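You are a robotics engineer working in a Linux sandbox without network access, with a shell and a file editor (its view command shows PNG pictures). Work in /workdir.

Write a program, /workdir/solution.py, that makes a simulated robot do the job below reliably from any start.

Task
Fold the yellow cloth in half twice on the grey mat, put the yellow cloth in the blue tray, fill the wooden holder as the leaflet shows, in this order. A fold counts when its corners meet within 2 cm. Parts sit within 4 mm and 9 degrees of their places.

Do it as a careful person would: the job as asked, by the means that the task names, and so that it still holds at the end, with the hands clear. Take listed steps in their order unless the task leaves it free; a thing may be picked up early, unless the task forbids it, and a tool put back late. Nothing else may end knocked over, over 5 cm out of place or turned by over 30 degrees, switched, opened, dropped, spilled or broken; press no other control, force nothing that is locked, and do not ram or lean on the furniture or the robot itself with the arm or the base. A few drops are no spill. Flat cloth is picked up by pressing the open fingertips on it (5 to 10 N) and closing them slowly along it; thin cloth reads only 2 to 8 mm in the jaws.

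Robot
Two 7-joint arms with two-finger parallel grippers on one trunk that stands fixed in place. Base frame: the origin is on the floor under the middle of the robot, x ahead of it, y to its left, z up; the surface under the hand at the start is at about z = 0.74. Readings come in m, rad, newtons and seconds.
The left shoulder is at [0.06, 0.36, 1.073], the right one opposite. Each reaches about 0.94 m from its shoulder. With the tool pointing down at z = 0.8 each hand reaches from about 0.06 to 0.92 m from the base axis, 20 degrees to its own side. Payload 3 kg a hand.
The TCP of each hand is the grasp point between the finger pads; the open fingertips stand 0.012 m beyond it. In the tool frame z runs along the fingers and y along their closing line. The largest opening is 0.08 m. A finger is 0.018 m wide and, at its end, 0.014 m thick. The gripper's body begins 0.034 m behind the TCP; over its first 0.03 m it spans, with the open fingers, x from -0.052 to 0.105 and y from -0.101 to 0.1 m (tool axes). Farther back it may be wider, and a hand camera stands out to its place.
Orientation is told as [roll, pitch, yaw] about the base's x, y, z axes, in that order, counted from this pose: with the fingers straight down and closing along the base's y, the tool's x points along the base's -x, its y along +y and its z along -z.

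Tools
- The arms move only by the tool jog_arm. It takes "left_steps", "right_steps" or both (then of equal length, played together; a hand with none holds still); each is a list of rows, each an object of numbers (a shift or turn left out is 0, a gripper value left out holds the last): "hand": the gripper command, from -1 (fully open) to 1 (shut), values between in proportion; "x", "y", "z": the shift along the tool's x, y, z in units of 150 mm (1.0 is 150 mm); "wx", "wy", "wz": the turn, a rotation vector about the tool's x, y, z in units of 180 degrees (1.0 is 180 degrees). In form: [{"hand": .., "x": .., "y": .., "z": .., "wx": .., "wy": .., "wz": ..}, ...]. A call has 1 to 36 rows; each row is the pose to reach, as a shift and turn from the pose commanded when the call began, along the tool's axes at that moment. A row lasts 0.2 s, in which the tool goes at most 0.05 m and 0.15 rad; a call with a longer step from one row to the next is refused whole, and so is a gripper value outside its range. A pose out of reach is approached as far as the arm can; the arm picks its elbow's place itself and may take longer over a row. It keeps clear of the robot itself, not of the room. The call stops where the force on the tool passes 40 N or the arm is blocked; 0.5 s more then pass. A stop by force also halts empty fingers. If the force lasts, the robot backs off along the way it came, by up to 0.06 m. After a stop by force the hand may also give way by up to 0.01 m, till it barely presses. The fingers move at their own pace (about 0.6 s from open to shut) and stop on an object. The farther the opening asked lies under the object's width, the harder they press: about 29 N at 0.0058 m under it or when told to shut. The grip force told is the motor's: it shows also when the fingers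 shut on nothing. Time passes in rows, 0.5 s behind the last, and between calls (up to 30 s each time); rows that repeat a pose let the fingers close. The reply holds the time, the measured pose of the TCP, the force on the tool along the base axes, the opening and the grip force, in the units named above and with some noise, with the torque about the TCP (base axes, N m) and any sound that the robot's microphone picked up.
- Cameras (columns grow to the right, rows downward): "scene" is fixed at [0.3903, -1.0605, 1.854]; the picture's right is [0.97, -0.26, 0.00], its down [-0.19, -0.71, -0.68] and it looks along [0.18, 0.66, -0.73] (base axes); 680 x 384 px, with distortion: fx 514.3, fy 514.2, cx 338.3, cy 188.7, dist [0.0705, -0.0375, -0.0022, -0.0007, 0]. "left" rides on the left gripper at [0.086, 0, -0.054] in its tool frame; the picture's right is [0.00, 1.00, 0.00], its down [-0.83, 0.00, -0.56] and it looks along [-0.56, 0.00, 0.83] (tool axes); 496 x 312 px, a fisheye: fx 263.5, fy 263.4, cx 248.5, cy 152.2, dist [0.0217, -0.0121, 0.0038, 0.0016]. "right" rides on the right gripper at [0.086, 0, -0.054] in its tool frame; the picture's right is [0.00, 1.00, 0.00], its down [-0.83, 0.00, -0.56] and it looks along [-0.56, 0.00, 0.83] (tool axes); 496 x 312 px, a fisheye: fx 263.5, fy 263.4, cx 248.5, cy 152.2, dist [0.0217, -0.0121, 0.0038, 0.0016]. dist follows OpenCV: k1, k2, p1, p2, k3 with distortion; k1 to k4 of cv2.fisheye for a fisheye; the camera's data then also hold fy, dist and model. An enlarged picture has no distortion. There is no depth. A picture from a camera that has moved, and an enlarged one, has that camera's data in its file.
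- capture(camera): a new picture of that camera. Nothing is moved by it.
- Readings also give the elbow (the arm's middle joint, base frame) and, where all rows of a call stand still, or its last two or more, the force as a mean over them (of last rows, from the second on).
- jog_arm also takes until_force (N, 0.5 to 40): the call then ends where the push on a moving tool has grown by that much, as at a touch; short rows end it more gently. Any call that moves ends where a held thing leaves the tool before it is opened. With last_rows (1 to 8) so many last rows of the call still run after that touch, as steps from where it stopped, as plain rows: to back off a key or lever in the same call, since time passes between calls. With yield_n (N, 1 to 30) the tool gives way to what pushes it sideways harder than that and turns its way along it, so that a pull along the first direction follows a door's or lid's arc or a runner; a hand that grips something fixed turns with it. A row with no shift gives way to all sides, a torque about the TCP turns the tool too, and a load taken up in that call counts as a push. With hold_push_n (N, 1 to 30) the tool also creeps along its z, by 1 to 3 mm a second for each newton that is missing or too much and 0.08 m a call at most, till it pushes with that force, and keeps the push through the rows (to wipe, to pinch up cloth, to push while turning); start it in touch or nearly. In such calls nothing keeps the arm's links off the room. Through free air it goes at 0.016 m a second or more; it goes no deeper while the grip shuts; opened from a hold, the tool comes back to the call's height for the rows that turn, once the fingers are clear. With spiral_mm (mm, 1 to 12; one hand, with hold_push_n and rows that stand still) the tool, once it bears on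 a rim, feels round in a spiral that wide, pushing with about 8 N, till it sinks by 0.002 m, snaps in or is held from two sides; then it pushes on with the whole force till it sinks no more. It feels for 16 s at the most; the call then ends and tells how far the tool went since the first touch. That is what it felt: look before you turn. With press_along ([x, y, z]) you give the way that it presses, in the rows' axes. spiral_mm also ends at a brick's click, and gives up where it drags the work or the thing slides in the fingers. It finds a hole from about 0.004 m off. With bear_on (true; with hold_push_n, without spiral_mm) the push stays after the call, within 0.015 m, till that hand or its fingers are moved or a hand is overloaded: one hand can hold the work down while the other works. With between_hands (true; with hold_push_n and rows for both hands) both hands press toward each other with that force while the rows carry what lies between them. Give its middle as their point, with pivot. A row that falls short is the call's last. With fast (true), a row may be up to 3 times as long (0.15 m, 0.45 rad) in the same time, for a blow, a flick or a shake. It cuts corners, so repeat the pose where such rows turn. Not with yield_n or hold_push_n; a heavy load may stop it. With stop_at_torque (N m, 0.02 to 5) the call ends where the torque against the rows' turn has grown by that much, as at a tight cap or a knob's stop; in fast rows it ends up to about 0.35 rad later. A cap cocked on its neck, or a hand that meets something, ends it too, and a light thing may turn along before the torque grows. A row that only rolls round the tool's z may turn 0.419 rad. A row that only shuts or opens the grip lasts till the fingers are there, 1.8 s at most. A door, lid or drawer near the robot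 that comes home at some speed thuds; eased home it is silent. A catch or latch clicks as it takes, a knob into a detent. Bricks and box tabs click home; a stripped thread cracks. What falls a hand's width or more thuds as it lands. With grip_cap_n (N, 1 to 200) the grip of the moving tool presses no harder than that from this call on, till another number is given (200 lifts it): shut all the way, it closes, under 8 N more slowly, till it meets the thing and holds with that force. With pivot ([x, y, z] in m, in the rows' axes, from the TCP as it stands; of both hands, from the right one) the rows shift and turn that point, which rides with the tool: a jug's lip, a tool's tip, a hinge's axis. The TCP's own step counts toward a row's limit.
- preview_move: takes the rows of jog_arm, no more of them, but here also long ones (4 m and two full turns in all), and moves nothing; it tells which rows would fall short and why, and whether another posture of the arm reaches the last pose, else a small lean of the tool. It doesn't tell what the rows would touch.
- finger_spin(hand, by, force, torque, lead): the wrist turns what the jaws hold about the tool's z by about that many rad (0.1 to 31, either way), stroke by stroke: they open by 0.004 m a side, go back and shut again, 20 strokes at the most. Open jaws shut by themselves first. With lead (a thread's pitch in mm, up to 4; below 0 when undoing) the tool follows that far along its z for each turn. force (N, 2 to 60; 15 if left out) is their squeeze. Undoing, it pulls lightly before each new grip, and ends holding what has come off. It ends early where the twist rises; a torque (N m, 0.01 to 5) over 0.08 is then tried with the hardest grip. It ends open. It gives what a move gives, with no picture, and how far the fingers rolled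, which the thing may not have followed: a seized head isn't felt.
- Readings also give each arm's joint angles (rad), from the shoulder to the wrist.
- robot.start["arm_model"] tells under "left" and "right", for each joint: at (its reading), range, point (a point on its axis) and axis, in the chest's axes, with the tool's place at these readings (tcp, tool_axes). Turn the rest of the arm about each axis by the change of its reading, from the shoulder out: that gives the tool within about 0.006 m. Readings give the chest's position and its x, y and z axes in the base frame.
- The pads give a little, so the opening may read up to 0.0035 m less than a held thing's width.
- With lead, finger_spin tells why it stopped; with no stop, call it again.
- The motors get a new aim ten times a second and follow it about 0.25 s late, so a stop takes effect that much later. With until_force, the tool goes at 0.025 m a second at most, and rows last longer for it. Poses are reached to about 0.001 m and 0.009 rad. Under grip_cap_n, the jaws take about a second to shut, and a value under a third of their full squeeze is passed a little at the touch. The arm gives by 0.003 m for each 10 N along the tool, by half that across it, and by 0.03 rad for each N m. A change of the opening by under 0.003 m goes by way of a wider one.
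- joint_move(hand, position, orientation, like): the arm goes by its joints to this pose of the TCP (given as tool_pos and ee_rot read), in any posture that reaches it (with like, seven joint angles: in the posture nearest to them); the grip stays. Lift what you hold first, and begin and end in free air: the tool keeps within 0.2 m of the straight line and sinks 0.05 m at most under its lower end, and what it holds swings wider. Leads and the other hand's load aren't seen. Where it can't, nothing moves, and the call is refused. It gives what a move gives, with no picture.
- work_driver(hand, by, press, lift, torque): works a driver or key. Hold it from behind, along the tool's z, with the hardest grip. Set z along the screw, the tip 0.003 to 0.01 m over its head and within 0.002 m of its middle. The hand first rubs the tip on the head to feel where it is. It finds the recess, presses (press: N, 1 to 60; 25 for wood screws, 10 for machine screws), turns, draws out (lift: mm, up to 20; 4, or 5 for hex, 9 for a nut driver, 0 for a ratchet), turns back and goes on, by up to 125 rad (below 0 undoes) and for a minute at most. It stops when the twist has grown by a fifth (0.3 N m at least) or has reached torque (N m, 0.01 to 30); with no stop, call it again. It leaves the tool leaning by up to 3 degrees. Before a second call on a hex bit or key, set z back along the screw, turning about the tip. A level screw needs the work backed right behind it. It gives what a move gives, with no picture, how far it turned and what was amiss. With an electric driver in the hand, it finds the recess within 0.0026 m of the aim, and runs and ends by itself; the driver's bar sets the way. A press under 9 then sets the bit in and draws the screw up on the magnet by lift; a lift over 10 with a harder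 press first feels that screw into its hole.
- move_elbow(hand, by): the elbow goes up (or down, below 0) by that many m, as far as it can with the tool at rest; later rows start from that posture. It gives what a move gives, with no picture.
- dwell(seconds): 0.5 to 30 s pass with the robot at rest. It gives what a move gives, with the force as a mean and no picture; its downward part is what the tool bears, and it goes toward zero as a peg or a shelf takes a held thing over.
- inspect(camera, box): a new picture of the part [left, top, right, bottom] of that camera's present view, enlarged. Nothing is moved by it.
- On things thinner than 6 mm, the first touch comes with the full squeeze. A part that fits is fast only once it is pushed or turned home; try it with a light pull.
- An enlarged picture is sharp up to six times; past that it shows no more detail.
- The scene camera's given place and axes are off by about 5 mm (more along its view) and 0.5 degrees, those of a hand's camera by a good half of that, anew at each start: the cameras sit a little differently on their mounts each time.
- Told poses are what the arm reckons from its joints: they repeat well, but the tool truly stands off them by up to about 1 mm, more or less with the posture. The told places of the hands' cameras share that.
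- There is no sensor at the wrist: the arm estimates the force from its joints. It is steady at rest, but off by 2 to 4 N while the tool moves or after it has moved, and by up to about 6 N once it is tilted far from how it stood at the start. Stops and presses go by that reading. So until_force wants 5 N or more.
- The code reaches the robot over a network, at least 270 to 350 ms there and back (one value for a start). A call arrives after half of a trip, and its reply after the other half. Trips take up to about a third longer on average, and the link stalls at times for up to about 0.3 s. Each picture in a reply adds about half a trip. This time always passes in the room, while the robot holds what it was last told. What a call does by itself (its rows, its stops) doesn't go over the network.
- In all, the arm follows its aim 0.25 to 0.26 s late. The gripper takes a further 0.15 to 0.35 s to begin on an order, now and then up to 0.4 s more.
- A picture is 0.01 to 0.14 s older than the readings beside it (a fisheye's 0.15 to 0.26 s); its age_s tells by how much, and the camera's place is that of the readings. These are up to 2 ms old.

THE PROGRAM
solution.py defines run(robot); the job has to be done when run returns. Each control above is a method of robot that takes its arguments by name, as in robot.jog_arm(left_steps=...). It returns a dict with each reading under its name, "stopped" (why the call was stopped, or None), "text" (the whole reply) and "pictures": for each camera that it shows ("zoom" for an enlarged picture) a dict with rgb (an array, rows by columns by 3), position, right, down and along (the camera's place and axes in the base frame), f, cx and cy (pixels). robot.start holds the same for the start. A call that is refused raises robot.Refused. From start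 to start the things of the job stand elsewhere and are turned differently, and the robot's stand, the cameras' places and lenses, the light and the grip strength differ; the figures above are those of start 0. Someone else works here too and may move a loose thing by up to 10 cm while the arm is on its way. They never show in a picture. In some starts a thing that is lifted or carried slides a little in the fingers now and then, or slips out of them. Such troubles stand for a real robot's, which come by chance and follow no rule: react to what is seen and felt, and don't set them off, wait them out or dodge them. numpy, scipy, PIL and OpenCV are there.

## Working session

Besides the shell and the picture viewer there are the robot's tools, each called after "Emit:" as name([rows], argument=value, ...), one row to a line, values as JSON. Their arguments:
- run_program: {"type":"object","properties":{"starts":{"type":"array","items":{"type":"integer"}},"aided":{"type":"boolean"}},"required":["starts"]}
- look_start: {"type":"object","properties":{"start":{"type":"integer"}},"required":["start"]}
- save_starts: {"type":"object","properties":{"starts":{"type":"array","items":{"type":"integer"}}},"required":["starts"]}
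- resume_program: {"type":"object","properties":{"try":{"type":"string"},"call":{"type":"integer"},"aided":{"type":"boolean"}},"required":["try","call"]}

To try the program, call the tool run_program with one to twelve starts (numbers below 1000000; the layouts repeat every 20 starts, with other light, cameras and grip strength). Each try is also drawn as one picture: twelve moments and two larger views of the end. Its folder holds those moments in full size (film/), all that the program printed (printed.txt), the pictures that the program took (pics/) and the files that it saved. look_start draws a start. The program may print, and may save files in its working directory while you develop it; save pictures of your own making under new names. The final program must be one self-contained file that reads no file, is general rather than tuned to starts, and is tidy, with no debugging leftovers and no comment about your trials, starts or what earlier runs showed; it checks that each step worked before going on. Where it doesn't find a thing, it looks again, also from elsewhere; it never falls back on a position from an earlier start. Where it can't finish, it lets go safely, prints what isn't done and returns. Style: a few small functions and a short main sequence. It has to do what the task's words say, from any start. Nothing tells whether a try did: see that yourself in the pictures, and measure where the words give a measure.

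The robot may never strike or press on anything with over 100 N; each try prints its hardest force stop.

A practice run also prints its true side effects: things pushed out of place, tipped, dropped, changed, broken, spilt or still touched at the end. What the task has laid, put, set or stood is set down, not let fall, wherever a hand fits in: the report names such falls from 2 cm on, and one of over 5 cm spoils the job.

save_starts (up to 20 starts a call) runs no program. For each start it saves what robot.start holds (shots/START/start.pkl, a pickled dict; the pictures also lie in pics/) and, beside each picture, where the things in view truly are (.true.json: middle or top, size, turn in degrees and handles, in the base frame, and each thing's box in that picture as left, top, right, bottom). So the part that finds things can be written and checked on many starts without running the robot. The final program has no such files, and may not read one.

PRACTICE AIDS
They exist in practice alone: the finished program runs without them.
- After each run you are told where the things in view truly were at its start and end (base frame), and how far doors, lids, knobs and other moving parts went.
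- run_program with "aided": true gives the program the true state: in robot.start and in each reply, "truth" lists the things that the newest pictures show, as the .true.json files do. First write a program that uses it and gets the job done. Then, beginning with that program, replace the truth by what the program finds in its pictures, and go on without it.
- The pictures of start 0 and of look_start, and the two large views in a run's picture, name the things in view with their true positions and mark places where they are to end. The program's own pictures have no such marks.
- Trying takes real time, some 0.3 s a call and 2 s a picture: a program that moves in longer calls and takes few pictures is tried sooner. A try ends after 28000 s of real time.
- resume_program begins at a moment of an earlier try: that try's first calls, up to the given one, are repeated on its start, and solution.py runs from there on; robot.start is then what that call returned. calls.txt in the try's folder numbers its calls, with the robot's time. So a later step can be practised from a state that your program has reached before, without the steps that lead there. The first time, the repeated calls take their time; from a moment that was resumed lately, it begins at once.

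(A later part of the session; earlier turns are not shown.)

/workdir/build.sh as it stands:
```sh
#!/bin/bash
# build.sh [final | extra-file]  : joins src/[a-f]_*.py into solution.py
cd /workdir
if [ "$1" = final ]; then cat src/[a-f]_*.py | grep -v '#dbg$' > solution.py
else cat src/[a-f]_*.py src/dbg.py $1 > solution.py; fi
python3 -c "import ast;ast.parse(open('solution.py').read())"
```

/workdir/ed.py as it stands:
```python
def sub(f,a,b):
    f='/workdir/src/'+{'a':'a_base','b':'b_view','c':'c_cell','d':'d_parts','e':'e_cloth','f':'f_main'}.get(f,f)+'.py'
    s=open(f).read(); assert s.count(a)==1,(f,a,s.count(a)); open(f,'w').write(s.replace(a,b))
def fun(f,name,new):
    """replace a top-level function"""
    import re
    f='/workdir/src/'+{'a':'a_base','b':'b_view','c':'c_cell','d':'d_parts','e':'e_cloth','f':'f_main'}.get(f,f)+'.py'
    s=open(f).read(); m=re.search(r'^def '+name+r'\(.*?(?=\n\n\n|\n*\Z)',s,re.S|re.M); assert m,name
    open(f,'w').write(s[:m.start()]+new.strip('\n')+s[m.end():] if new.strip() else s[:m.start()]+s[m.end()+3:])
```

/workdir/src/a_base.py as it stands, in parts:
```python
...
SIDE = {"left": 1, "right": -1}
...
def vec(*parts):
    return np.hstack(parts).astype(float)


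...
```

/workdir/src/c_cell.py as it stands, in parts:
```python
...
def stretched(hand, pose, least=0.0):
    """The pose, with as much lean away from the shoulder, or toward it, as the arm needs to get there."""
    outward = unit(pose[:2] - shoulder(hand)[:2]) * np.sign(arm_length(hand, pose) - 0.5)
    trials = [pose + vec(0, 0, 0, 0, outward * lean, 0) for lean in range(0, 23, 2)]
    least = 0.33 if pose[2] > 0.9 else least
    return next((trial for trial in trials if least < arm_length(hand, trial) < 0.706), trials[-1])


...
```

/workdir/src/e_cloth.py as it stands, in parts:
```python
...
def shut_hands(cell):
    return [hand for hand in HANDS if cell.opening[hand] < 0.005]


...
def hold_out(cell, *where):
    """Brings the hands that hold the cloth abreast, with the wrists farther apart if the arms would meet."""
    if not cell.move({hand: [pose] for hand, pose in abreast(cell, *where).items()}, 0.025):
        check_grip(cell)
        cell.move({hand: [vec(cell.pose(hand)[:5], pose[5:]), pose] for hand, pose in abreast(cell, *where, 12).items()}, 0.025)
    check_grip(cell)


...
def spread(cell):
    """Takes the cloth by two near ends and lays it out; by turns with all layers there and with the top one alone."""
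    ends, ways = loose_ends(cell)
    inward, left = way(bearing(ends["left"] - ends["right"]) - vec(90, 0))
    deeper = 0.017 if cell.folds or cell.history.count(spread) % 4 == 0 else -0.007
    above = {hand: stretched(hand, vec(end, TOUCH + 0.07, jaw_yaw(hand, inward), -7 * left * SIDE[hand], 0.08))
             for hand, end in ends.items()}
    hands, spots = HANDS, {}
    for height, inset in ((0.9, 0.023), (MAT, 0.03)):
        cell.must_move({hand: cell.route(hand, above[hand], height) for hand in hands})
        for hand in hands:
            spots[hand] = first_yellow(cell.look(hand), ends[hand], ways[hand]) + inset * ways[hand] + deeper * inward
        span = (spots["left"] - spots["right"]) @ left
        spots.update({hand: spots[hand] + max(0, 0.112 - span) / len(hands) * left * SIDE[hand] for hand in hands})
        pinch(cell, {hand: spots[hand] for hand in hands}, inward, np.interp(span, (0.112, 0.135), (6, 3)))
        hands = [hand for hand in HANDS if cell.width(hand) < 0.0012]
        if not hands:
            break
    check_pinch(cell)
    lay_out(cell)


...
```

```bash
cd /workdir && cat > p.py <<'EOF'
from ed import *
fun('e','abreast','''
def abreast(cell, span, x, z, splay=0):
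    """Poses of the shut hands, a span apart across the lane, at a distance from the table's edge and a height."""
    lean = np.interp(span, (0.125, 0.17), (8, 5)) + splay
    return {hand: stretched(hand, vec(cell.front + x, cell.lane + SIDE[hand] * span / 2, z, -90 * SIDE[hand], 0, -lean * SIDE[hand], 0))
            for hand in shut_hands(cell)}
''')
sub('e','abreast(cell, *where, 12)','abreast(cell, *where, 6)')
sub('e','np.interp(span, (0.112, 0.135), (6, 3))','np.interp(span, (0.127, 0.143), (6, 3))')
EOF
PYTHONPATH=. python3 p.py && ./build.sh
```

```text
(no output)
```

Emit:
run_program(starts=[2520,2523,2504,2505,2506,2507,2508,2509,2510,2511,2512,2496], aided=true)

```text
start 2520: the program ran to its end; ended at 1065 s after 555 calls; force stops 0; side effects: none; picture: runs/060_start2520/film.png
truly, at the start (base frame, m): yellow cloth middle [0.63, 0.097, 0.755], its own corners [[0.652, 0.12, 0.741], [0.682, 0.06, 0.741], [0.52, 0.056, 0.741], [0.588, 0.225, 0.743]], 27% lying open; grey mat top [0.78, 0.045, 0.74], turned -90.0 degrees; cloth tray top [0.591, 0.392, 0.744], turned -106.0 degrees; finger cot jar middle [0.632, -0.468, 0.769], turned -78.0 degrees; cleaner bottle middle [0.516, -0.148, 0.79], turned -97.0 degrees; oil bottle middle [0.49, -0.287, 0.787], turned -133.0 degrees; dusting brush middle [0.547, -0.328, 0.787], turned -91.0 degrees; deburring stone middle [0.575, -0.149, 0.777], turned -40.0 degrees; wooden holder middle [0.705, -0.285, 0.754], turned -90.0 degrees; blue tray middle [0.591, 0.392, 0.754], turned -106.0 degrees
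truly, at the end (base frame, m): yellow cloth middle [0.591, 0.392, 0.749], its own corners [[0.51, 0.342, 0.766], [0.511, 0.344, 0.745], [0.505, 0.35, 0.747], [0.502, 0.343, 0.751]], 26% lying open; grey mat top [0.78, 0.045, 0.74], turned -90.0 degrees; cloth tray top [0.591, 0.392, 0.744], turned -106.0 degrees; finger cot jar middle [0.705, -0.234, 0.775], turned -90.0 degrees; cleaner bottle middle [0.727, -0.297, 0.796], turned -91.0 degrees; oil bottle middle [0.728, -0.352, 0.793], turned -89.0 degrees; dusting brush middle [0.678, -0.351, 0.793], turned -91.0 degrees; deburring stone middle [0.675, -0.297, 0.783], turned 89.0 degrees; blue tray middle [0.591, 0.392, 0.754], turned -106.0 degrees
Trying again: the cloth's hem does not lie straight

start 2523: the program ran to its end; ended at 705 s after 341 calls; force stops 0; side effects: none; picture: runs/060_start2523/film.png
truly, at the start (base frame, m): yellow cloth middle [0.722, 0.027, 0.757], its own corners [[0.718, 0.045, 0.741], [0.781, 0.016, 0.741], [0.678, -0.082, 0.741], [0.595, 0.093, 0.742]], 31% lying open; grey mat top [0.88, 0.045, 0.74], turned -90.0 degrees; cloth tray top [0.845, 0.363, 0.744], turned -110.0 degrees; finger cot jar middle [0.654, -0.267, 0.769], turned 81.0 degrees; cleaner bottle middle [0.592, -0.069, 0.79], turned -98.0 degrees; oil bottle middle [0.709, -0.173, 0.787], turned 44.0 degrees; dusting brush middle [0.686, -0.36, 0.787], turned -86.0 degrees; deburring stone middle [0.594, -0.198, 0.777], turned -65.0 degrees
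truly, at the end (base frame, m): yellow cloth middle [0.845, 0.366, 0.748], its own corners [[0.756, 0.316, 0.751], [0.762, 0.319, 0.745], [0.754, 0.331, 0.745], [0.755, 0.316, 0.747]], 27% lying open; grey mat top [0.88, 0.045, 0.74], turned -90.0 degrees; cloth tray top [0.845, 0.363, 0.744], turned -110.0 degrees; finger cot jar middle [0.802, -0.235, 0.775], turned -91.0 degrees; cleaner bottle middle [0.826, -0.3, 0.796], turned -91.0 degrees; oil bottle middle [0.828, -0.355, 0.793], turned -90.0 degrees; dusting brush middle [0.778, -0.356, 0.793], turned -85.0 degrees; deburring stone middle [0.774, -0.302, 0.783], turned 91.0 degrees

start 2504: the program ran to its end; ended at 670 s after 336 calls; force stops 0; side effects: none; picture: runs/060_start2504/film.png
truly, at the start (base frame, m): yellow cloth middle [0.791, 0.09, 0.76], its own corners [[0.798, 0.121, 0.743], [0.859, 0.069, 0.741], [0.714, 0.002, 0.741], [0.701, 0.204, 0.741]], 32% lying open; grey mat top [0.93, 0.095, 0.74], turned -90.0 degrees; cloth tray top [0.787, 0.4, 0.744], turned -93.0 degrees; finger cot jar middle [0.867, -0.398, 0.769], turned -125.0 degrees; cleaner bottle middle [0.632, -0.199, 0.79], turned -25.0 degrees; oil bottle middle [0.695, -0.168, 0.787], turned 44.0 degrees; dusting brush middle [0.742, -0.327, 0.787], turned -81.0 degrees; deburring stone middle [0.787, -0.079, 0.777], turned -64.0 degrees; wooden holder middle [0.855, -0.235, 0.754], turned -90.0 degrees
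truly, at the end (base frame, m): yellow cloth middle [0.786, 0.402, 0.748], its own corners [[0.716, 0.331, 0.752], [0.718, 0.334, 0.745], [0.712, 0.339, 0.748], [0.715, 0.332, 0.749]], 26% lying open; grey mat top [0.93, 0.095, 0.74], turned -90.0 degrees; cloth tray top [0.787, 0.4, 0.744], turned -93.0 degrees; finger cot jar middle [0.853, -0.184, 0.775], turned -90.0 degrees; cleaner bottle middle [0.875, -0.249, 0.796], turned -88.0 degrees; oil bottle middle [0.878, -0.302, 0.793], turned -91.0 degrees; dusting brush middle [0.828, -0.304, 0.793], turned -80.0 degrees; deburring stone middle [0.824, -0.248, 0.783], turned 91.0 degrees

start 2505: the program ran to its end; ended at 919 s after 434 calls; force stops 0; side effects: none; picture: runs/060_start2505/film.png
truly, at the start (base frame, m): yellow cloth middle [0.725, 0.081, 0.757], its own corners [[0.713, 0.114, 0.745], [0.777, 0.083, 0.741], [0.685, -0.024, 0.741], [0.592, 0.135, 0.742]], 30% lying open; grey mat top [0.83, 0.045, 0.74], turned -90.0 degrees; cloth tray top [0.794, 0.265, 0.744], turned -90.0 degrees; finger cot jar middle [0.604, -0.414, 0.769], turned -152.0 degrees; cleaner bottle middle [0.625, -0.064, 0.79], turned 98.0 degrees; oil bottle middle [0.596, -0.239, 0.787], turned 154.0 degrees; dusting brush middle [0.55, -0.321, 0.787], turned -109.0 degrees; deburring stone middle [0.652, -0.243, 0.777], turned -70.0 degrees; wooden holder middle [0.755, -0.285, 0.754], turned -90.0 degrees; blue tray middle [0.794, 0.265, 0.754], turned -90.0 degrees
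truly, at the end (base frame, m): yellow cloth middle [0.793, 0.264, 0.748], its own corners [[0.729, 0.188, 0.753], [0.732, 0.192, 0.745], [0.724, 0.198, 0.751], [0.726, 0.189, 0.75]], 27% lying open; grey mat top [0.83, 0.045, 0.74], turned -90.0 degrees; cloth tray top [0.794, 0.265, 0.744], turned -90.0 degrees; finger cot jar middle [0.75, -0.238, 0.775], turned -90.0 degrees; cleaner bottle middle [0.772, -0.305, 0.796], turned -88.0 degrees; oil bottle middle [0.775, -0.358, 0.793], turned -88.0 degrees; dusting brush middle [0.725, -0.359, 0.793], turned -108.0 degrees; deburring stone middle [0.722, -0.305, 0.783], turned 90.0 degrees
Trying again: the deburring stone did not go into its pocket

start 2506: the program ran to its end; ended at 696 s after 345 calls; force stops 0; side effects: none; picture: runs/060_start2506/film.png
truly, at the start (base frame, m): yellow cloth middle [0.64, 0.078, 0.758], its own corners [[0.64, 0.116, 0.741], [0.697, 0.065, 0.741], [0.604, -0.036, 0.741], [0.52, 0.16, 0.741]], 31% lying open; grey mat top [0.78, 0.045, 0.74], turned -90.0 degrees; cloth tray top [0.605, 0.34, 0.744], turned -59.0 degrees; finger cot jar middle [0.555, -0.152, 0.769], turned 34.0 degrees; cleaner bottle middle [0.673, -0.115, 0.79], turned -2.0 degrees; oil bottle middle [0.476, -0.438, 0.787], turned 72.0 degrees; dusting brush middle [0.514, -0.22, 0.787], turned -96.0 degrees; deburring stone middle [0.593, -0.254, 0.777], turned -91.0 degrees; wooden holder middle [0.705, -0.285, 0.754], turned -90.0 degrees; blue tray middle [0.605, 0.34, 0.754], turned -59.0 degrees; leaflet middle [0.965, -0.359, 0.873], turned -91.0 degrees
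truly, at the end (base frame, m): yellow cloth middle [0.602, 0.343, 0.748], its own corners [[0.582, 0.246, 0.756], [0.588, 0.248, 0.745], [0.577, 0.249, 0.749], [0.58, 0.248, 0.754]], 27% lying open; grey mat top [0.78, 0.045, 0.74], turned -90.0 degrees; cloth tray top [0.605, 0.34, 0.744], turned -59.0 degrees; finger cot jar middle [0.705, -0.233, 0.775], turned -90.0 degrees; cleaner bottle middle [0.726, -0.297, 0.796], turned -88.0 degrees; oil bottle middle [0.728, -0.35, 0.793], turned -91.0 degrees; dusting brush middle [0.678, -0.352, 0.793], turned -157.0 degrees; deburring stone middle [0.675, -0.297, 0.783], turned -89.0 degrees; blue tray middle [0.605, 0.34, 0.754], turned -59.0 degrees

start 2507: the program ran to its end; ended at 709 s after 342 calls; force stops 0; side effects: none; picture: runs/060_start2507/film.png
truly, at the start (base frame, m): yellow cloth middle [0.714, 0.106, 0.758], its own corners [[0.72, 0.129, 0.743], [0.766, 0.077, 0.741], [0.625, 0.044, 0.741], [0.611, 0.206, 0.742]], 29% lying open; grey mat top [0.88, 0.045, 0.74], turned -90.0 degrees; cloth tray top [0.828, 0.415, 0.744], turned -122.0 degrees; finger cot jar middle [0.589, -0.444, 0.769], turned 74.0 degrees; cleaner bottle middle [0.813, -0.14, 0.79], turned 68.0 degrees; oil bottle middle [0.731, -0.444, 0.787], turned 56.0 degrees; dusting brush middle [0.674, -0.264, 0.787], turned -123.0 degrees; deburring stone middle [0.719, -0.153, 0.777], turned -35.0 degrees; wooden holder middle [0.805, -0.285, 0.754], turned -90.0 degrees
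truly, at the end (base frame, m): yellow cloth middle [0.834, 0.418, 0.748], its own corners [[0.857, 0.321, 0.754], [0.86, 0.325, 0.745], [0.851, 0.322, 0.746], [0.857, 0.321, 0.751]], 27% lying open; grey mat top [0.88, 0.045, 0.74], turned -90.0 degrees; cloth tray top [0.828, 0.415, 0.744], turned -122.0 degrees; finger cot jar middle [0.804, -0.233, 0.775], turned -90.0 degrees; cleaner bottle middle [0.827, -0.298, 0.796], turned -88.0 degrees; oil bottle middle [0.829, -0.352, 0.793], turned -90.0 degrees; dusting brush middle [0.778, -0.352, 0.793], turned -123.0 degrees; deburring stone middle [0.775, -0.297, 0.783], turned 90.0 degrees

start 2508: the program ran to its end; ended at 658 s after 338 calls; force stops 0; side effects: none; picture: runs/060_start2508/film.png
truly, at the start (base frame, m): yellow cloth middle [0.729, 0.059, 0.759], its own corners [[0.727, 0.076, 0.741], [0.78, 0.031, 0.741], [0.643, -0.009, 0.741], [0.636, 0.174, 0.742]], 32% lying open; grey mat top [0.88, -0.005, 0.74], turned -90.0 degrees; cloth tray top [0.856, 0.309, 0.744], turned -110.0 degrees; finger cot jar middle [0.745, -0.555, 0.769], turned 74.0 degrees; cleaner bottle middle [0.795, -0.193, 0.79], turned -109.0 degrees; oil bottle middle [0.703, -0.251, 0.787], turned -80.0 degrees; dusting brush middle [0.63, -0.351, 0.787], turned -70.0 degrees; deburring stone middle [0.635, -0.225, 0.777], turned -59.0 degrees
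truly, at the end (base frame, m): yellow cloth middle [0.863, 0.312, 0.748], its own corners [[0.778, 0.266, 0.755], [0.776, 0.268, 0.745], [0.772, 0.271, 0.749], [0.774, 0.268, 0.754]], 27% lying open; grey mat top [0.88, -0.005, 0.74], turned -90.0 degrees; cloth tray top [0.856, 0.309, 0.744], turned -110.0 degrees; finger cot jar middle [0.805, -0.284, 0.775], turned -90.0 degrees; cleaner bottle middle [0.827, -0.347, 0.796], turned -90.0 degrees; oil bottle middle [0.829, -0.401, 0.793], turned -92.0 degrees; dusting brush middle [0.779, -0.402, 0.793], turned -69.0 degrees; deburring stone middle [0.775, -0.347, 0.783], turned -89.0 degrees

start 2509: the program ran to its end; ended at 676 s after 339 calls; force stops 0; side effects: none; picture: runs/060_start2509/film.png
truly, at the start (base frame, m): yellow cloth middle [0.693, -0.011, 0.757], its own corners [[0.691, 0.01, 0.741], [0.748, -0.035, 0.741], [0.619, -0.102, 0.741], [0.586, 0.082, 0.741]], 30% lying open; grey mat top [0.88, -0.005, 0.74], turned -90.0 degrees; cloth tray top [0.846, 0.258, 0.744], turned -127.0 degrees; finger cot jar middle [0.668, -0.166, 0.769], turned 146.0 degrees; cleaner bottle middle [0.66, -0.432, 0.79], turned 107.0 degrees; oil bottle middle [0.577, -0.156, 0.787], turned -97.0 degrees; dusting brush middle [0.647, -0.345, 0.787], turned -59.0 degrees; deburring stone middle [0.67, -0.302, 0.777], turned -38.0 degrees; wooden holder middle [0.805, -0.335, 0.754], turned -90.0 degrees
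truly, at the end (base frame, m): yellow cloth middle [0.861, 0.258, 0.748], its own corners [[0.869, 0.161, 0.754], [0.866, 0.161, 0.745], [0.863, 0.159, 0.746], [0.864, 0.159, 0.75]], 26% lying open; grey mat top [0.88, -0.005, 0.74], turned -90.0 degrees; cloth tray top [0.846, 0.258, 0.744], turned -127.0 degrees; finger cot jar middle [0.803, -0.282, 0.775], turned -90.0 degrees; cleaner bottle middle [0.826, -0.348, 0.796], turned -90.0 degrees; oil bottle middle [0.828, -0.401, 0.793], turned -92.0 degrees; dusting brush middle [0.779, -0.402, 0.793], turned -58.0 degrees; deburring stone middle [0.775, -0.347, 0.783], turned 91.0 degrees

start 2510: the program ran to its end; ended at 1723 s after 877 calls; force stops 1, the hardest at 40 N; side effects: none; picture: runs/060_start2510/film.png
truly, at the start (base frame, m): yellow cloth middle [0.545, 0.014, 0.757], its own corners [[0.543, 0.035, 0.741], [0.598, 0.002, 0.741], [0.456, -0.066, 0.741], [0.435, 0.106, 0.741]], 31% lying open; grey mat top [0.73, 0.045, 0.74], turned -90.0 degrees; cloth tray top [0.653, 0.371, 0.744], turned -89.0 degrees; finger cot jar middle [0.489, -0.409, 0.769], turned -170.0 degrees; cleaner bottle middle [0.465, -0.264, 0.79], turned -43.0 degrees; oil bottle middle [0.421, -0.466, 0.787], turned 9.0 degrees; dusting brush middle [0.538, -0.341, 0.787], turned -114.0 degrees; deburring stone middle [0.567, -0.164, 0.777], turned -81.0 degrees; wooden holder middle [0.655, -0.285, 0.754], turned -90.0 degrees; blue tray middle [0.653, 0.371, 0.754], turned -89.0 degrees
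truly, at the end (base frame, m): yellow cloth middle [0.653, 0.378, 0.75], its own corners [[0.583, 0.31, 0.745], [0.591, 0.3, 0.747], [0.589, 0.298, 0.755], [0.597, 0.303, 0.745]], 26% lying open; grey mat top [0.73, 0.045, 0.74], turned -90.0 degrees; cloth tray top [0.657, 0.369, 0.744], turned -89.0 degrees; finger cot jar middle [0.654, -0.233, 0.775], turned -90.0 degrees; cleaner bottle middle [0.677, -0.297, 0.796], turned -93.0 degrees; oil bottle middle [0.678, -0.35, 0.793], turned -90.0 degrees; dusting brush middle [0.628, -0.352, 0.793], turned -113.0 degrees; deburring stone middle [0.625, -0.298, 0.783], turned 91.0 degrees; blue tray middle [0.657, 0.369, 0.754], turned -89.0 degrees; wooden holder middle [0.655, -0.285, 0.754], turned -90.0 degrees
Trying again: a hand did not get to where it was sent
Trying again: a hand did not get to where it was sent
Trying again: a hand did not get to where it was sent
Trying again: the cloth does not show
Trying again: the pinch missed the cloth
Trying again: the pinch missed the cloth
Trying again: the cloth does not show
Trying again: the pinch missed the cloth

start 2511: the program ran to its end; ended at 835 s after 417 calls; force stops 0; side effects: none; picture: runs/060_start2511/film.png
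truly, at the start (base frame, m): yellow cloth middle [0.706, 0.113, 0.756], its own corners [[0.694, 0.14, 0.742], [0.77, 0.111, 0.741], [0.669, -0.006, 0.741], [0.577, 0.174, 0.742]], 33% lying open; grey mat top [0.83, 0.045, 0.74], turned -90.0 degrees; cloth tray top [0.708, 0.39, 0.744], turned -66.0 degrees; finger cot jar middle [0.576, -0.437, 0.769], turned -43.0 degrees; cleaner bottle middle [0.676, -0.076, 0.79], turned -157.0 degrees; oil bottle middle [0.582, -0.301, 0.787], turned -56.0 degrees; dusting brush middle [0.665, -0.337, 0.787], turned -80.0 degrees; deburring stone middle [0.578, -0.233, 0.777], turned -74.0 degrees; wooden holder middle [0.755, -0.285, 0.754], turned -90.0 degrees; blue tray middle [0.708, 0.39, 0.754], turned -66.0 degrees
truly, at the end (base frame, m): yellow cloth middle [0.708, 0.393, 0.748], its own corners [[0.68, 0.296, 0.751], [0.684, 0.3, 0.745], [0.672, 0.303, 0.746], [0.678, 0.298, 0.748]], 27% lying open; grey mat top [0.83, 0.045, 0.74], turned -90.0 degrees; cloth tray top [0.708, 0.39, 0.744], turned -66.0 degrees; finger cot jar middle [0.755, -0.235, 0.775], turned -87.0 degrees; cleaner bottle middle [0.778, -0.296, 0.796], turned -94.0 degrees; oil bottle middle [0.778, -0.351, 0.793], turned -91.0 degrees; dusting brush middle [0.728, -0.352, 0.793], turned -76.0 degrees; deburring stone middle [0.724, -0.298, 0.783], turned 89.0 degrees; blue tray middle [0.708, 0.39, 0.754], turned -66.0 degrees
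Trying again: the deburring stone slipped
Trying again: the deburring stone did not go into its pocket

start 2512: the program ran to its end; ended at 667 s after 343 calls; force stops 0; side effects: none; picture: runs/060_start2512/film.png
truly, at the start (base frame, m): yellow cloth middle [0.711, 0.052, 0.759], its own corners [[0.722, 0.07, 0.743], [0.762, 0.008, 0.741], [0.62, -0.003, 0.741], [0.635, 0.169, 0.742]], 27% lying open; grey mat top [0.83, -0.005, 0.74], turned -90.0 degrees; cloth tray top [0.773, 0.286, 0.744], turned -117.0 degrees; finger cot jar middle [0.751, -0.512, 0.769], turned -23.0 degrees; cleaner bottle middle [0.692, -0.118, 0.79], turned -15.0 degrees; oil bottle middle [0.53, -0.118, 0.787], turned -54.0 degrees; dusting brush middle [0.63, -0.419, 0.787], turned -73.0 degrees; deburring stone middle [0.709, -0.173, 0.777], turned -43.0 degrees; blue tray middle [0.773, 0.286, 0.754], turned -117.0 degrees; wooden holder middle [0.755, -0.335, 0.754], turned -90.0 degrees
truly, at the end (base frame, m): yellow cloth middle [0.779, 0.285, 0.748], its own corners [[0.688, 0.251, 0.751], [0.686, 0.256, 0.745], [0.683, 0.256, 0.747], [0.683, 0.255, 0.749]], 27% lying open; grey mat top [0.83, -0.005, 0.74], turned -90.0 degrees; cloth tray top [0.773, 0.286, 0.744], turned -117.0 degrees; finger cot jar middle [0.753, -0.283, 0.775], turned -90.0 degrees; cleaner bottle middle [0.776, -0.348, 0.796], turned -90.0 degrees; oil bottle middle [0.778, -0.4, 0.793], turned -90.0 degrees; dusting brush middle [0.728, -0.402, 0.793], turned -73.0 degrees; deburring stone middle [0.725, -0.347, 0.783], turned -90.0 degrees

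start 2496: the program ran to its end; ended at 613 s after 318 calls; force stops 0; side effects: none; picture: runs/060_start2496/film.png
truly, at the start (base frame, m): yellow cloth middle [0.607, -0.014, 0.756], its own corners [[0.604, 0.008, 0.741], [0.661, -0.028, 0.741], [0.534, -0.109, 0.741], [0.497, 0.073, 0.742]], 29% lying open; grey mat top [0.78, -0.005, 0.74], turned -90.0 degrees; cloth tray top [0.63, 0.327, 0.744], turned -78.0 degrees; finger cot jar middle [0.653, -0.475, 0.769], turned 14.0 degrees; cleaner bottle middle [0.552, -0.192, 0.79], turned -171.0 degrees; oil bottle middle [0.464, -0.518, 0.787], turned 0.0 degrees; dusting brush middle [0.614, -0.318, 0.787], turned -117.0 degrees; deburring stone middle [0.51, -0.255, 0.777], turned -47.0 degrees; blue tray middle [0.63, 0.327, 0.754], turned -78.0 degrees; wooden holder middle [0.705, -0.335, 0.754], turned -90.0 degrees
truly, at the end (base frame, m): yellow cloth middle [0.635, 0.329, 0.748], its own corners [[0.581, 0.248, 0.752], [0.581, 0.25, 0.745], [0.577, 0.247, 0.746], [0.579, 0.246, 0.751]], 27% lying open; grey mat top [0.78, -0.005, 0.74], turned -90.0 degrees; cloth tray top [0.63, 0.327, 0.744], turned -78.0 degrees; finger cot jar middle [0.705, -0.282, 0.775], turned -89.0 degrees; cleaner bottle middle [0.727, -0.348, 0.796], turned -91.0 degrees; oil bottle middle [0.73, -0.4, 0.793], turned -91.0 degrees; dusting brush middle [0.678, -0.401, 0.793], turned -117.0 degrees; deburring stone middle [0.675, -0.347, 0.783], turned -89.0 degrees; blue tray middle [0.63, 0.327, 0.754], turned -78.0 degrees; wooden holder middle [0.705, -0.335, 0.754], turned -90.0 degrees
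```

```bash
cd /workdir; python3 sm.py 060; grep -n "TROUBLE\|SHORT\|STOP\|STEP\|UNWIND\|reach" runs/060_start2510/log.txt | cut -c1-600 | head -24
```

```text
2496 v9:o0.29 SP v14:o0.8 SW v19:o0.89 F1 w1.7/2.0 v34:(5,11,297) TU v36:(7,13,295) F2 w2.2/2.3 SHORT@328 v51:(2,5,10) ST w4.0 v59:(3,5,7) UNWIND@429 STOP@572
2504 v12:o0.32 SP v17:o0.71 SW v22:o0.79 F1 w1.8/1.8 v37:(8,13,295) TU v39:(9,16,295) F2 w2.3/2.3 v56:(4,5,9) ST w4.2 v64:(3,5,10)
2505 v15:o0.3 SP v20:o0.84 SW v25:o0.83 F1 w1.7/2.0 v40:(5,7,296) TU v42:(4,9,293) F2 w2.3/2.3 v59:(2,8,11) ST w4.6 v67:(4,8,12) !deburring_stone_did_not_go STOP@875
2506 v18:o0.31 SP v23:o0.84 SW v24:o0.85 F1 w1.6/2.0 v39:(3,11,296) TU v41:(3,11,295) F2 w2.4/2.4 v58:(2,6,12) ST w4.4 v66:(3,6,13) UNWIND@498 UNWIND@691
2507 v9:o0.29 SP v14:o0.76 SW v23:o0.88 F1 w1.8/2.1 v38:(3,4,294) TU v40:(2,4,293) F2 w2.3/2.3 v57:(1,9,10) ST w4.7 v65:(3,8,10)
2508 v16:o0.32 SP v25:o0.85 SW v26:o0.87 F1 w1.6/1.6 v41:(8,11,295) TU v43:(8,13,295) F2 w2.4/2.4 v60:(5,6,10) ST w5.1 v68:(5,6,10)
2509 v12:o0.3 SP v17:o0.72 SW v22:o0.79 F1 w1.9/1.9 v37:(8,8,297) TU v39:(9,11,296) F2 w2.3/2.7 v54:(2,4,8) ST w4.9 v62:(4,4,10) STOP@626
2510 v9:o0.31 SP v14:o0.86 SW STOP@150 v15:o0.86 F1 w1.9/1.9 v30:(7,13,296) TU v32:(8,14,296) F2 w2.4/2.4 v49:(4,7,11) ST SHORT@335 !hand_did_not_get_to v50:(4,7,11) ST SHORT@348 !hand_did_not_get_to v51:(4,7,11) ST SHORT@360 !hand_did_not_get_to v52:(4,7,11) SP !cloth_does_not_show v59:(11,13,83) SP v64:o0.49 SP v69:o0.45 GA STOP@608 !pinch_missed_the_cloth v70:o0.45 SP v75:o0.49 SP v80:o0.47 SP !pinch_missed_the_cloth v85:o0.48 SW v86:o0.49 SP !cloth_does_not_show v93:(4,64,207) SP v98:o0.5 SP v105:o0.41 GA !pinch_missed_the_cloth v106:o0.4 SP v111:o0.45 SP v116:o0.63 SW v117:o0.64 SW v118:o0.72 F1 w1.9/1.1 v135:(11,12,300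) TU v137:(9,9,290) F2 w2.4/2.4 v154:(7,8,15) ST w5.1 v162:(7,8,17)
2511 v9:o0.33 SP v14:o0.78 SW v19:o0.9 F1 w2.1/2.0 v34:(4,6,293) TU v36:(5,7,292) F2 w2.3/2.5 v53:(3,6,10) ST w5.3 v61:(4,7,12) STOP@565 !deburring_stone_slipped !deburring_stone_did_not_go
2512 v15:o0.27 SP v20:o0.73 SW v25:o0.85 F1 w1.8/1.8 v40:(9,10,300) TU v42:(11,12,296) F2 w2.4/2.5 v57:(3,4,9) ST w5.0 v65:(2,4,8)
2520 v12:o0.27 SP v19:o0.65 SW v20:o0.65 SW v21:o0.72 SP v26:o0.88 SW v27:o0.9 F1 w1.9/1.9 SHORT@301 SHORT@304 SHORT@306 SHORT@309 SHORT@311 SHORT@314 SHORT@316 SHORT@319 SHORT@321 SHORT@324 SHORT@326 SHORT@328 SHORT@331 SHORT@333 SHORT@336 SHORT@338 !cloth's_hem_does_not_lie SHORT@342 SHORT@344 SHORT@346 SHORT@349 SHORT@351 SHORT@354 SHORT@356 SHORT@359 SHORT@365 SHORT@368 SHORT@370 SHORT@373 SHORT@375 SHORT@378 SHORT@381 SHORT@384 SHORT@387 SHORT@390 SHORT@393 SHORT@396 SHORT@399 SHORT@402 SHORT@408 SHORT@410 UNWIND@410 v46:o0.53 SP v51:o0.57 SW v56:o0.6 SW v57:o0.63 SP v62:o0.9 SW v63:o0.91 F1 w2.6/1.9 v82:(10,14,292) TU v84:(9,14,292) F2 w2.2/3.0 UNWIND@803 v101:(8,8,20) ST w4.1 v109:(9,9,21)
2523 v15:o0.31 SP v20:o0.77 SW v21:o0.89 F1 w2.0/2.0 v36:(3,6,293) TU v38:(3,6,294) F2 w2.4/2.4 v55:(4,6,15) ST w4.8 v63:(4,8,16)
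20:[62 v9] STEP spread
48:[139 v14] STEP sweep
49:[150 v14] STOP stopped in row 2 (left hand): the force on the tool passed its limit at 40 N (the readings {} [([0.483, 0.731, 0.288, 1.897, -0.367, 0.567, -0.675], [0.485, 0.737, 0.286, 1.895, -0.368, 0.562, -0.674], [0.5032, 0.0742, 0.7655], [0.5032, 0.0743, 0.7625], [-0.6, 0.4, -0.1], [-1.4, 0.6, -1.9])]
52:[158 v15] STEP fold_once
69:[233 v30] STEP turn_strip
73:[260 v32] STEP fold_again
85:[330 v49] STEP stow
86:[334 v49] LAG [[0.0, 0.001, -0.013, 0.078, 0.518, 0.377]] ['left hand out of reach, approached as far as the arm can: row 10 (row 10: joint 1, 7 at its end (1 is at the shoulder); short by 0.012 m and 0.0 rad)'] {'left': array([ 0.4674,  0.0679,  0.77  , 46.4872,  0.    ,  0.    ,  0.07  ])} [[2.855, -0.665, -2.335, 2.293, -0.946, 0.569, 2.075]]
87:[335 v49] SHORT [[0.0, 0.0, -0.013, 0.078, 0.518, 0.377]]
88:[335 v49] TROUBLE a hand did not get to where it was sent
90:[343 v50] STEP stow
91:[347 v50] LAG [[-0.002, -0.001, -0.013, 0.31, 0.522, 0.215]] ['left hand out of reach, approached as far as the arm can: row 11 (row 11: joint 1, 7 at its end (1 is at the shoulder); short by 0.012 m and 0.017 rad)'] {'left': array([ 0.4673,  0.0679,  0.77  , 46.7188,  0.    ,  0.    ,  0.07  ])} [[2.857, -0.658, -2.34, 2.292, -0.934, 0.569, 2.065]]
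92:[348 v50] SHORT [[-0.002, -0.001, -0.013, 0.31, 0.522, 0.215]]
93:[348 v50] TROUBLE a hand did not get to where it was sent
96:[356 v51] STEP stow
97:[359 v51] LAG [[-0.0, -0.001, -0.012, -0.004, 0.562, 0.179]] ['left hand out of reach, approached as far as the arm can: row 10 (row 10: joint 1, 7 at its end (1 is at the shoulder); short by 0.012 m and 0.0 rad)'] {'left': array([ 0.4675,  0.0679,  0.77  , 46.691 ,  0.    ,  0.    ,  0.07  ])} [[2.866, -0.658, -2.347, 2.292, -0.934, 0.565, 2.072]]
98:[360 v51] SHORT [[-0.0, -0.001, -0.012, -0.004, 0.484, 0.095]]
99:[360 v51] TROUBLE a hand did not get to where it was sent
101:[368 v52] STEP spread
109:[406 v56] TROUBLE the cloth does not show
117:[447 v59] STEP spread
136:[515 v64] STEP spread
165:[592 v69] STEP gather
166:[608 v69] STOP stopped in row 4 (left hand): the held thing left the tool; the commanded pose is now the  {} [([0.883, 0.747, -0.377, 1.951, 0.52, 0.522, -1.422], [0.894, 0.7, -0.396, 1.969, 0.487, 0.552, -1.401], [0.5948, 0.0766, 0.7547], [0.5955, 0.0781, 0.7753], [-4.1, 0.2, 7.0], [-2.5, 0.1, 0.2])]
```

```bash
cd /workdir && awk '$1>322 && $1<350' runs/060_start2510/joints.txt | sed -E 's/ r \[.*//' | cut -c1-160; echo; awk '$1>138 && $1<152' runs/060_start2510/joints.txt | cut -c1-250; echo; awk '$1>283 && $1<312' runs/060_start2520/joints.txt | cut -c1-240;  grep "reach" runs/060_start2520/log.txt | sed -E 's/.*\[.(left|right) hand/\1/; s/\{.*//' | head -5; grep "reach" runs/060_start2496/log.txt | cut -c1-640
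```

```text
323.9 325.5 [] l [0.3999, 0.1426, 0.8112] [2.183, -0.949, -1.834, 2.574, -1.405, 0.922, -0.077] [-0.9, 0.5, -0.4]
325.5 330.3 [] l [0.4715, 0.0828, 1.0197] [2.239, -0.529, -1.564, 2.122, -0.375, 1.264, 0.89] [-2.2, 1.0, 0.0]
330.3 333.7 [] l [0.4673, 0.0674, 0.7826] [2.855, -0.665, -2.335, 2.293, -0.946, 0.569, 2.075] [-0.8, -0.4, 1.0]
335.0 337.6 [] l [0.4671, 0.0682, 0.8987] [2.531, -0.422, -1.936, 2.36, -0.604, 0.721, 1.854] [-1.7, 0.1, -0.5]
337.6 339.3 [] l [0.4664, 0.0676, 0.8991] [2.531, -0.422, -1.932, 2.36, -0.602, 0.724, 1.854] [-1.6, 0.5, -0.8]
339.3 342.6 [] l [0.4789, 0.0858, 1.0196] [2.258, -0.646, -1.557, 2.094, -0.48, 1.314, 0.953] [-2.2, -0.4, -1.0]
342.6 346.9 [] l [0.469, 0.0693, 0.7832] [2.857, -0.658, -2.34, 2.292, -0.934, 0.569, 2.065] [-0.3, -0.6, -0.8]
348.2 350.6 [] l [0.4684, 0.069, 0.8995] [2.525, -0.428, -1.93, 2.356, -0.609, 0.73, 1.855] [-0.5, 0.6, -0.8]

138.7 146.1 [] l [0.4872, 0.199, 0.7655] [-0.262, 0.497, 0.494, 2.452, -0.749, 0.333, -0.55] [-1.0, 0.7, -0.1] r [0.5033, 0.0741, 0.7653] [0.483, 0.731, 0.288, 1.897, -0.367, 0.565, -0.675] [-0.1, 0.0, 0.1] 
146.1 148.2 ['until_force'] l [0.4892, 0.1992, 0.7543] [-0.23, 0.531, 0.454, 2.431, -0.782, 0.316, -0.524] [-1.4, -0.1, 1.2] r [0.5033, 0.0741, 0.7654] [0.483, 0.731, 0.288, 1.897, -0.367, 0.567, -0.675] [-0.8, 0.4, 0.3] stopped in row 7 (left hand):
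148.2 149.2 [] l [0.4891, 0.1991, 0.7535] [-0.223, 0.531, 0.449, 2.429, -0.787, 0.312, -0.517] [-7.1, 7.5, 23.7] r [0.5032, 0.0742, 0.7655] [0.483, 0.731, 0.288, 1.897, -0.367, 0.567, -0.675] [-0.6, 0.4, -0.1] 
149.2 150.4 [] l [0.4888, 0.199, 0.7538] [-0.225, 0.531, 0.45, 2.431, -0.785, 0.314, -0.518] [-3.9, 1.0, 8.9] r [0.5032, 0.0743, 0.7625] [0.485, 0.737, 0.286, 1.895, -0.368, 0.562, -0.674] [-1.4, 0.6, -1.9] stopped in row 2 (left hand): the force on 
150.4 152.8 [] l [0.4885, 0.1988, 0.8115] [-0.382, 0.368, 0.648, 2.499, -0.579, 0.405, -0.674] [-1.3, -0.1, -1.6] r [0.5043, 0.074, 0.8108] [0.452, 0.635, 0.328, 1.923, -0.332, 0.635, -0.7] [-1.6, 0.0, -0.2] 

286.1 288.4 [] l [0.4326, 0.2136, 0.7458] [0.251, 0.459, 0.023, 2.442, -2.389, 0.152, 1.072] [0.6, -0.9, 0.5] r [0.4293, -0.0424, 0.7473] [1.319, 0.684, -0.675, 2.251, -1.731, -0.089, 1.007] [1.6, -1.5, 1.9] 
288.4 296.5 [] l [0.4337, 0.211, 0.7721] [0.321, 0.377, -0.052, 2.48, -2.285, 0.11, 0.972] [1.4, -1.4, 0.1] r [0.4302, -0.0431, 0.7724] [1.581, 0.798, -0.962, 2.25, -1.719, -0.293, 1.091] [1.7, -1.6, 3.8] 
296.5 299.8 [] l [0.4823, 0.211, 0.8853] [0.257, 0.019, 0.056, 2.719, -0.237, 0.171, -1.033] [0.5, -0.9, -0.2] r [0.478, -0.0418, 0.8787] [1.182, 0.588, -0.595, 1.834, -2.859, -0.571, 2.054] [1.2, -1.0, 1.0] 
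301.1 302.7 [] l [0.5006, 0.2116, 0.9261] [0.204, -0.061, 0.136, 2.651, 0.37, 0.33, -1.566] [-0.8, -1.2, -0.4] r [0.4934, -0.0417, 0.9145] [0.84, 0.459, -0.297, 1.833, -2.847, -0.574, 1.936] [1.8, -3.1, 3.0] 
304.0 305.1 [] l [0.5091, 0.2117, 0.9469] [0.187, -0.091, 0.133, 2.606, 0.311, 0.426, -1.518] [-0.7, -1.3, -1.2] r [0.4935, -0.0419, 0.9162] [0.843, 0.457, -0.302, 1.831, -2.848, -0.578, 1.937] [1.9, -3.3, 4.4] 
306.4 307.6 [] l [0.5165, 0.2117, 0.9644] [0.182, -0.108, 0.12, 2.559, 0.314, 0.513, -1.532] [-0.1, -0.7, -0.9] r [0.4941, -0.0427, 0.9183] [0.838, 0.449, -0.3, 1.84, -2.845, -0.569, 1.93] [1.7, -3.7, 4.1] 
308.9 309.9 [] l [0.523, 0.2117, 0.9801] [0.171, -0.119, 0.12, 2.515, 0.267, 0.586, -1.492] [-0.1, -1.6, 0.1] r [0.495, -0.0435, 0.9203] [0.838, 0.447, -0.302, 1.838, -2.845, -0.574, 1.929] [1.3, -3.6, 3.2] 
311.2 312.5 [] l [0.529, 0.2121, 0.9943] [0.168, -0.126, 0.11, 2.475, 0.278, 0.649, -1.503] [-0.5, -1.4, -1.0] r [0.4947, -0.0433, 0.9202] [0.852, 0.445, -0.312, 1.84, -2.855, -0.569, 1.941] [0.2, -3.2, 3.4] 
right out of reach, approached as far as the arm can: row 5 (row 5: joint 5, 6, 7 at its end (1 is at the shoulder); short by 0.008 m and 0.017 rad)'] 
right out of reach, approached as far as the arm can: row 4 (row 4: joint 5, 6 at its end (1 is at the shoulder); short by 0.007 m and 0.017 rad)'] 
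right out of reach, approached as far as the arm can: row 1 (row 1: joint 5, 6 at its end (1 is at the shoulder); short by 0.022 m and 0.035 rad)'] 
right out of reach, approached as far as the arm can: row 2 (row 2: joint 5, 6 at its end (1 is at the shoulder); short by 0.022 m and 0.035 rad)'] 
right out of reach, approached as far as the arm can: row 1 (row 1: joint 5, 6 at its end (1 is at the shoulder); short by 0.022 m and 0.035 rad)'] 
[326 v44] LAG [[0.048, 0.001, 0.098, -0.097, -8.292, -2.552], [0.043, -0.001, 0.088, 0.313, -7.34, 2.065]] ['left hand out of reach, approached as far as the arm can: row 10 (row 10: the arm would meet the other arm; short by 0.011 m and 0.017 rad)'] {'left': array([  0.5801,   0.0918,   1.08  , -90.    ,   0.    ,  -8.    ,   0.    ]), 'right': array([ 0.5801, -0.0318,  1.08  , 90.    ,  0.    ,  8.    ,  0.    ])} [[0.712, 0.033, -0.195, 2.328, 0.03, 0.607, -1.075], [0.892, 0.12, -0.293, 2.187, 0.077, 0.677, -1.019]]
```

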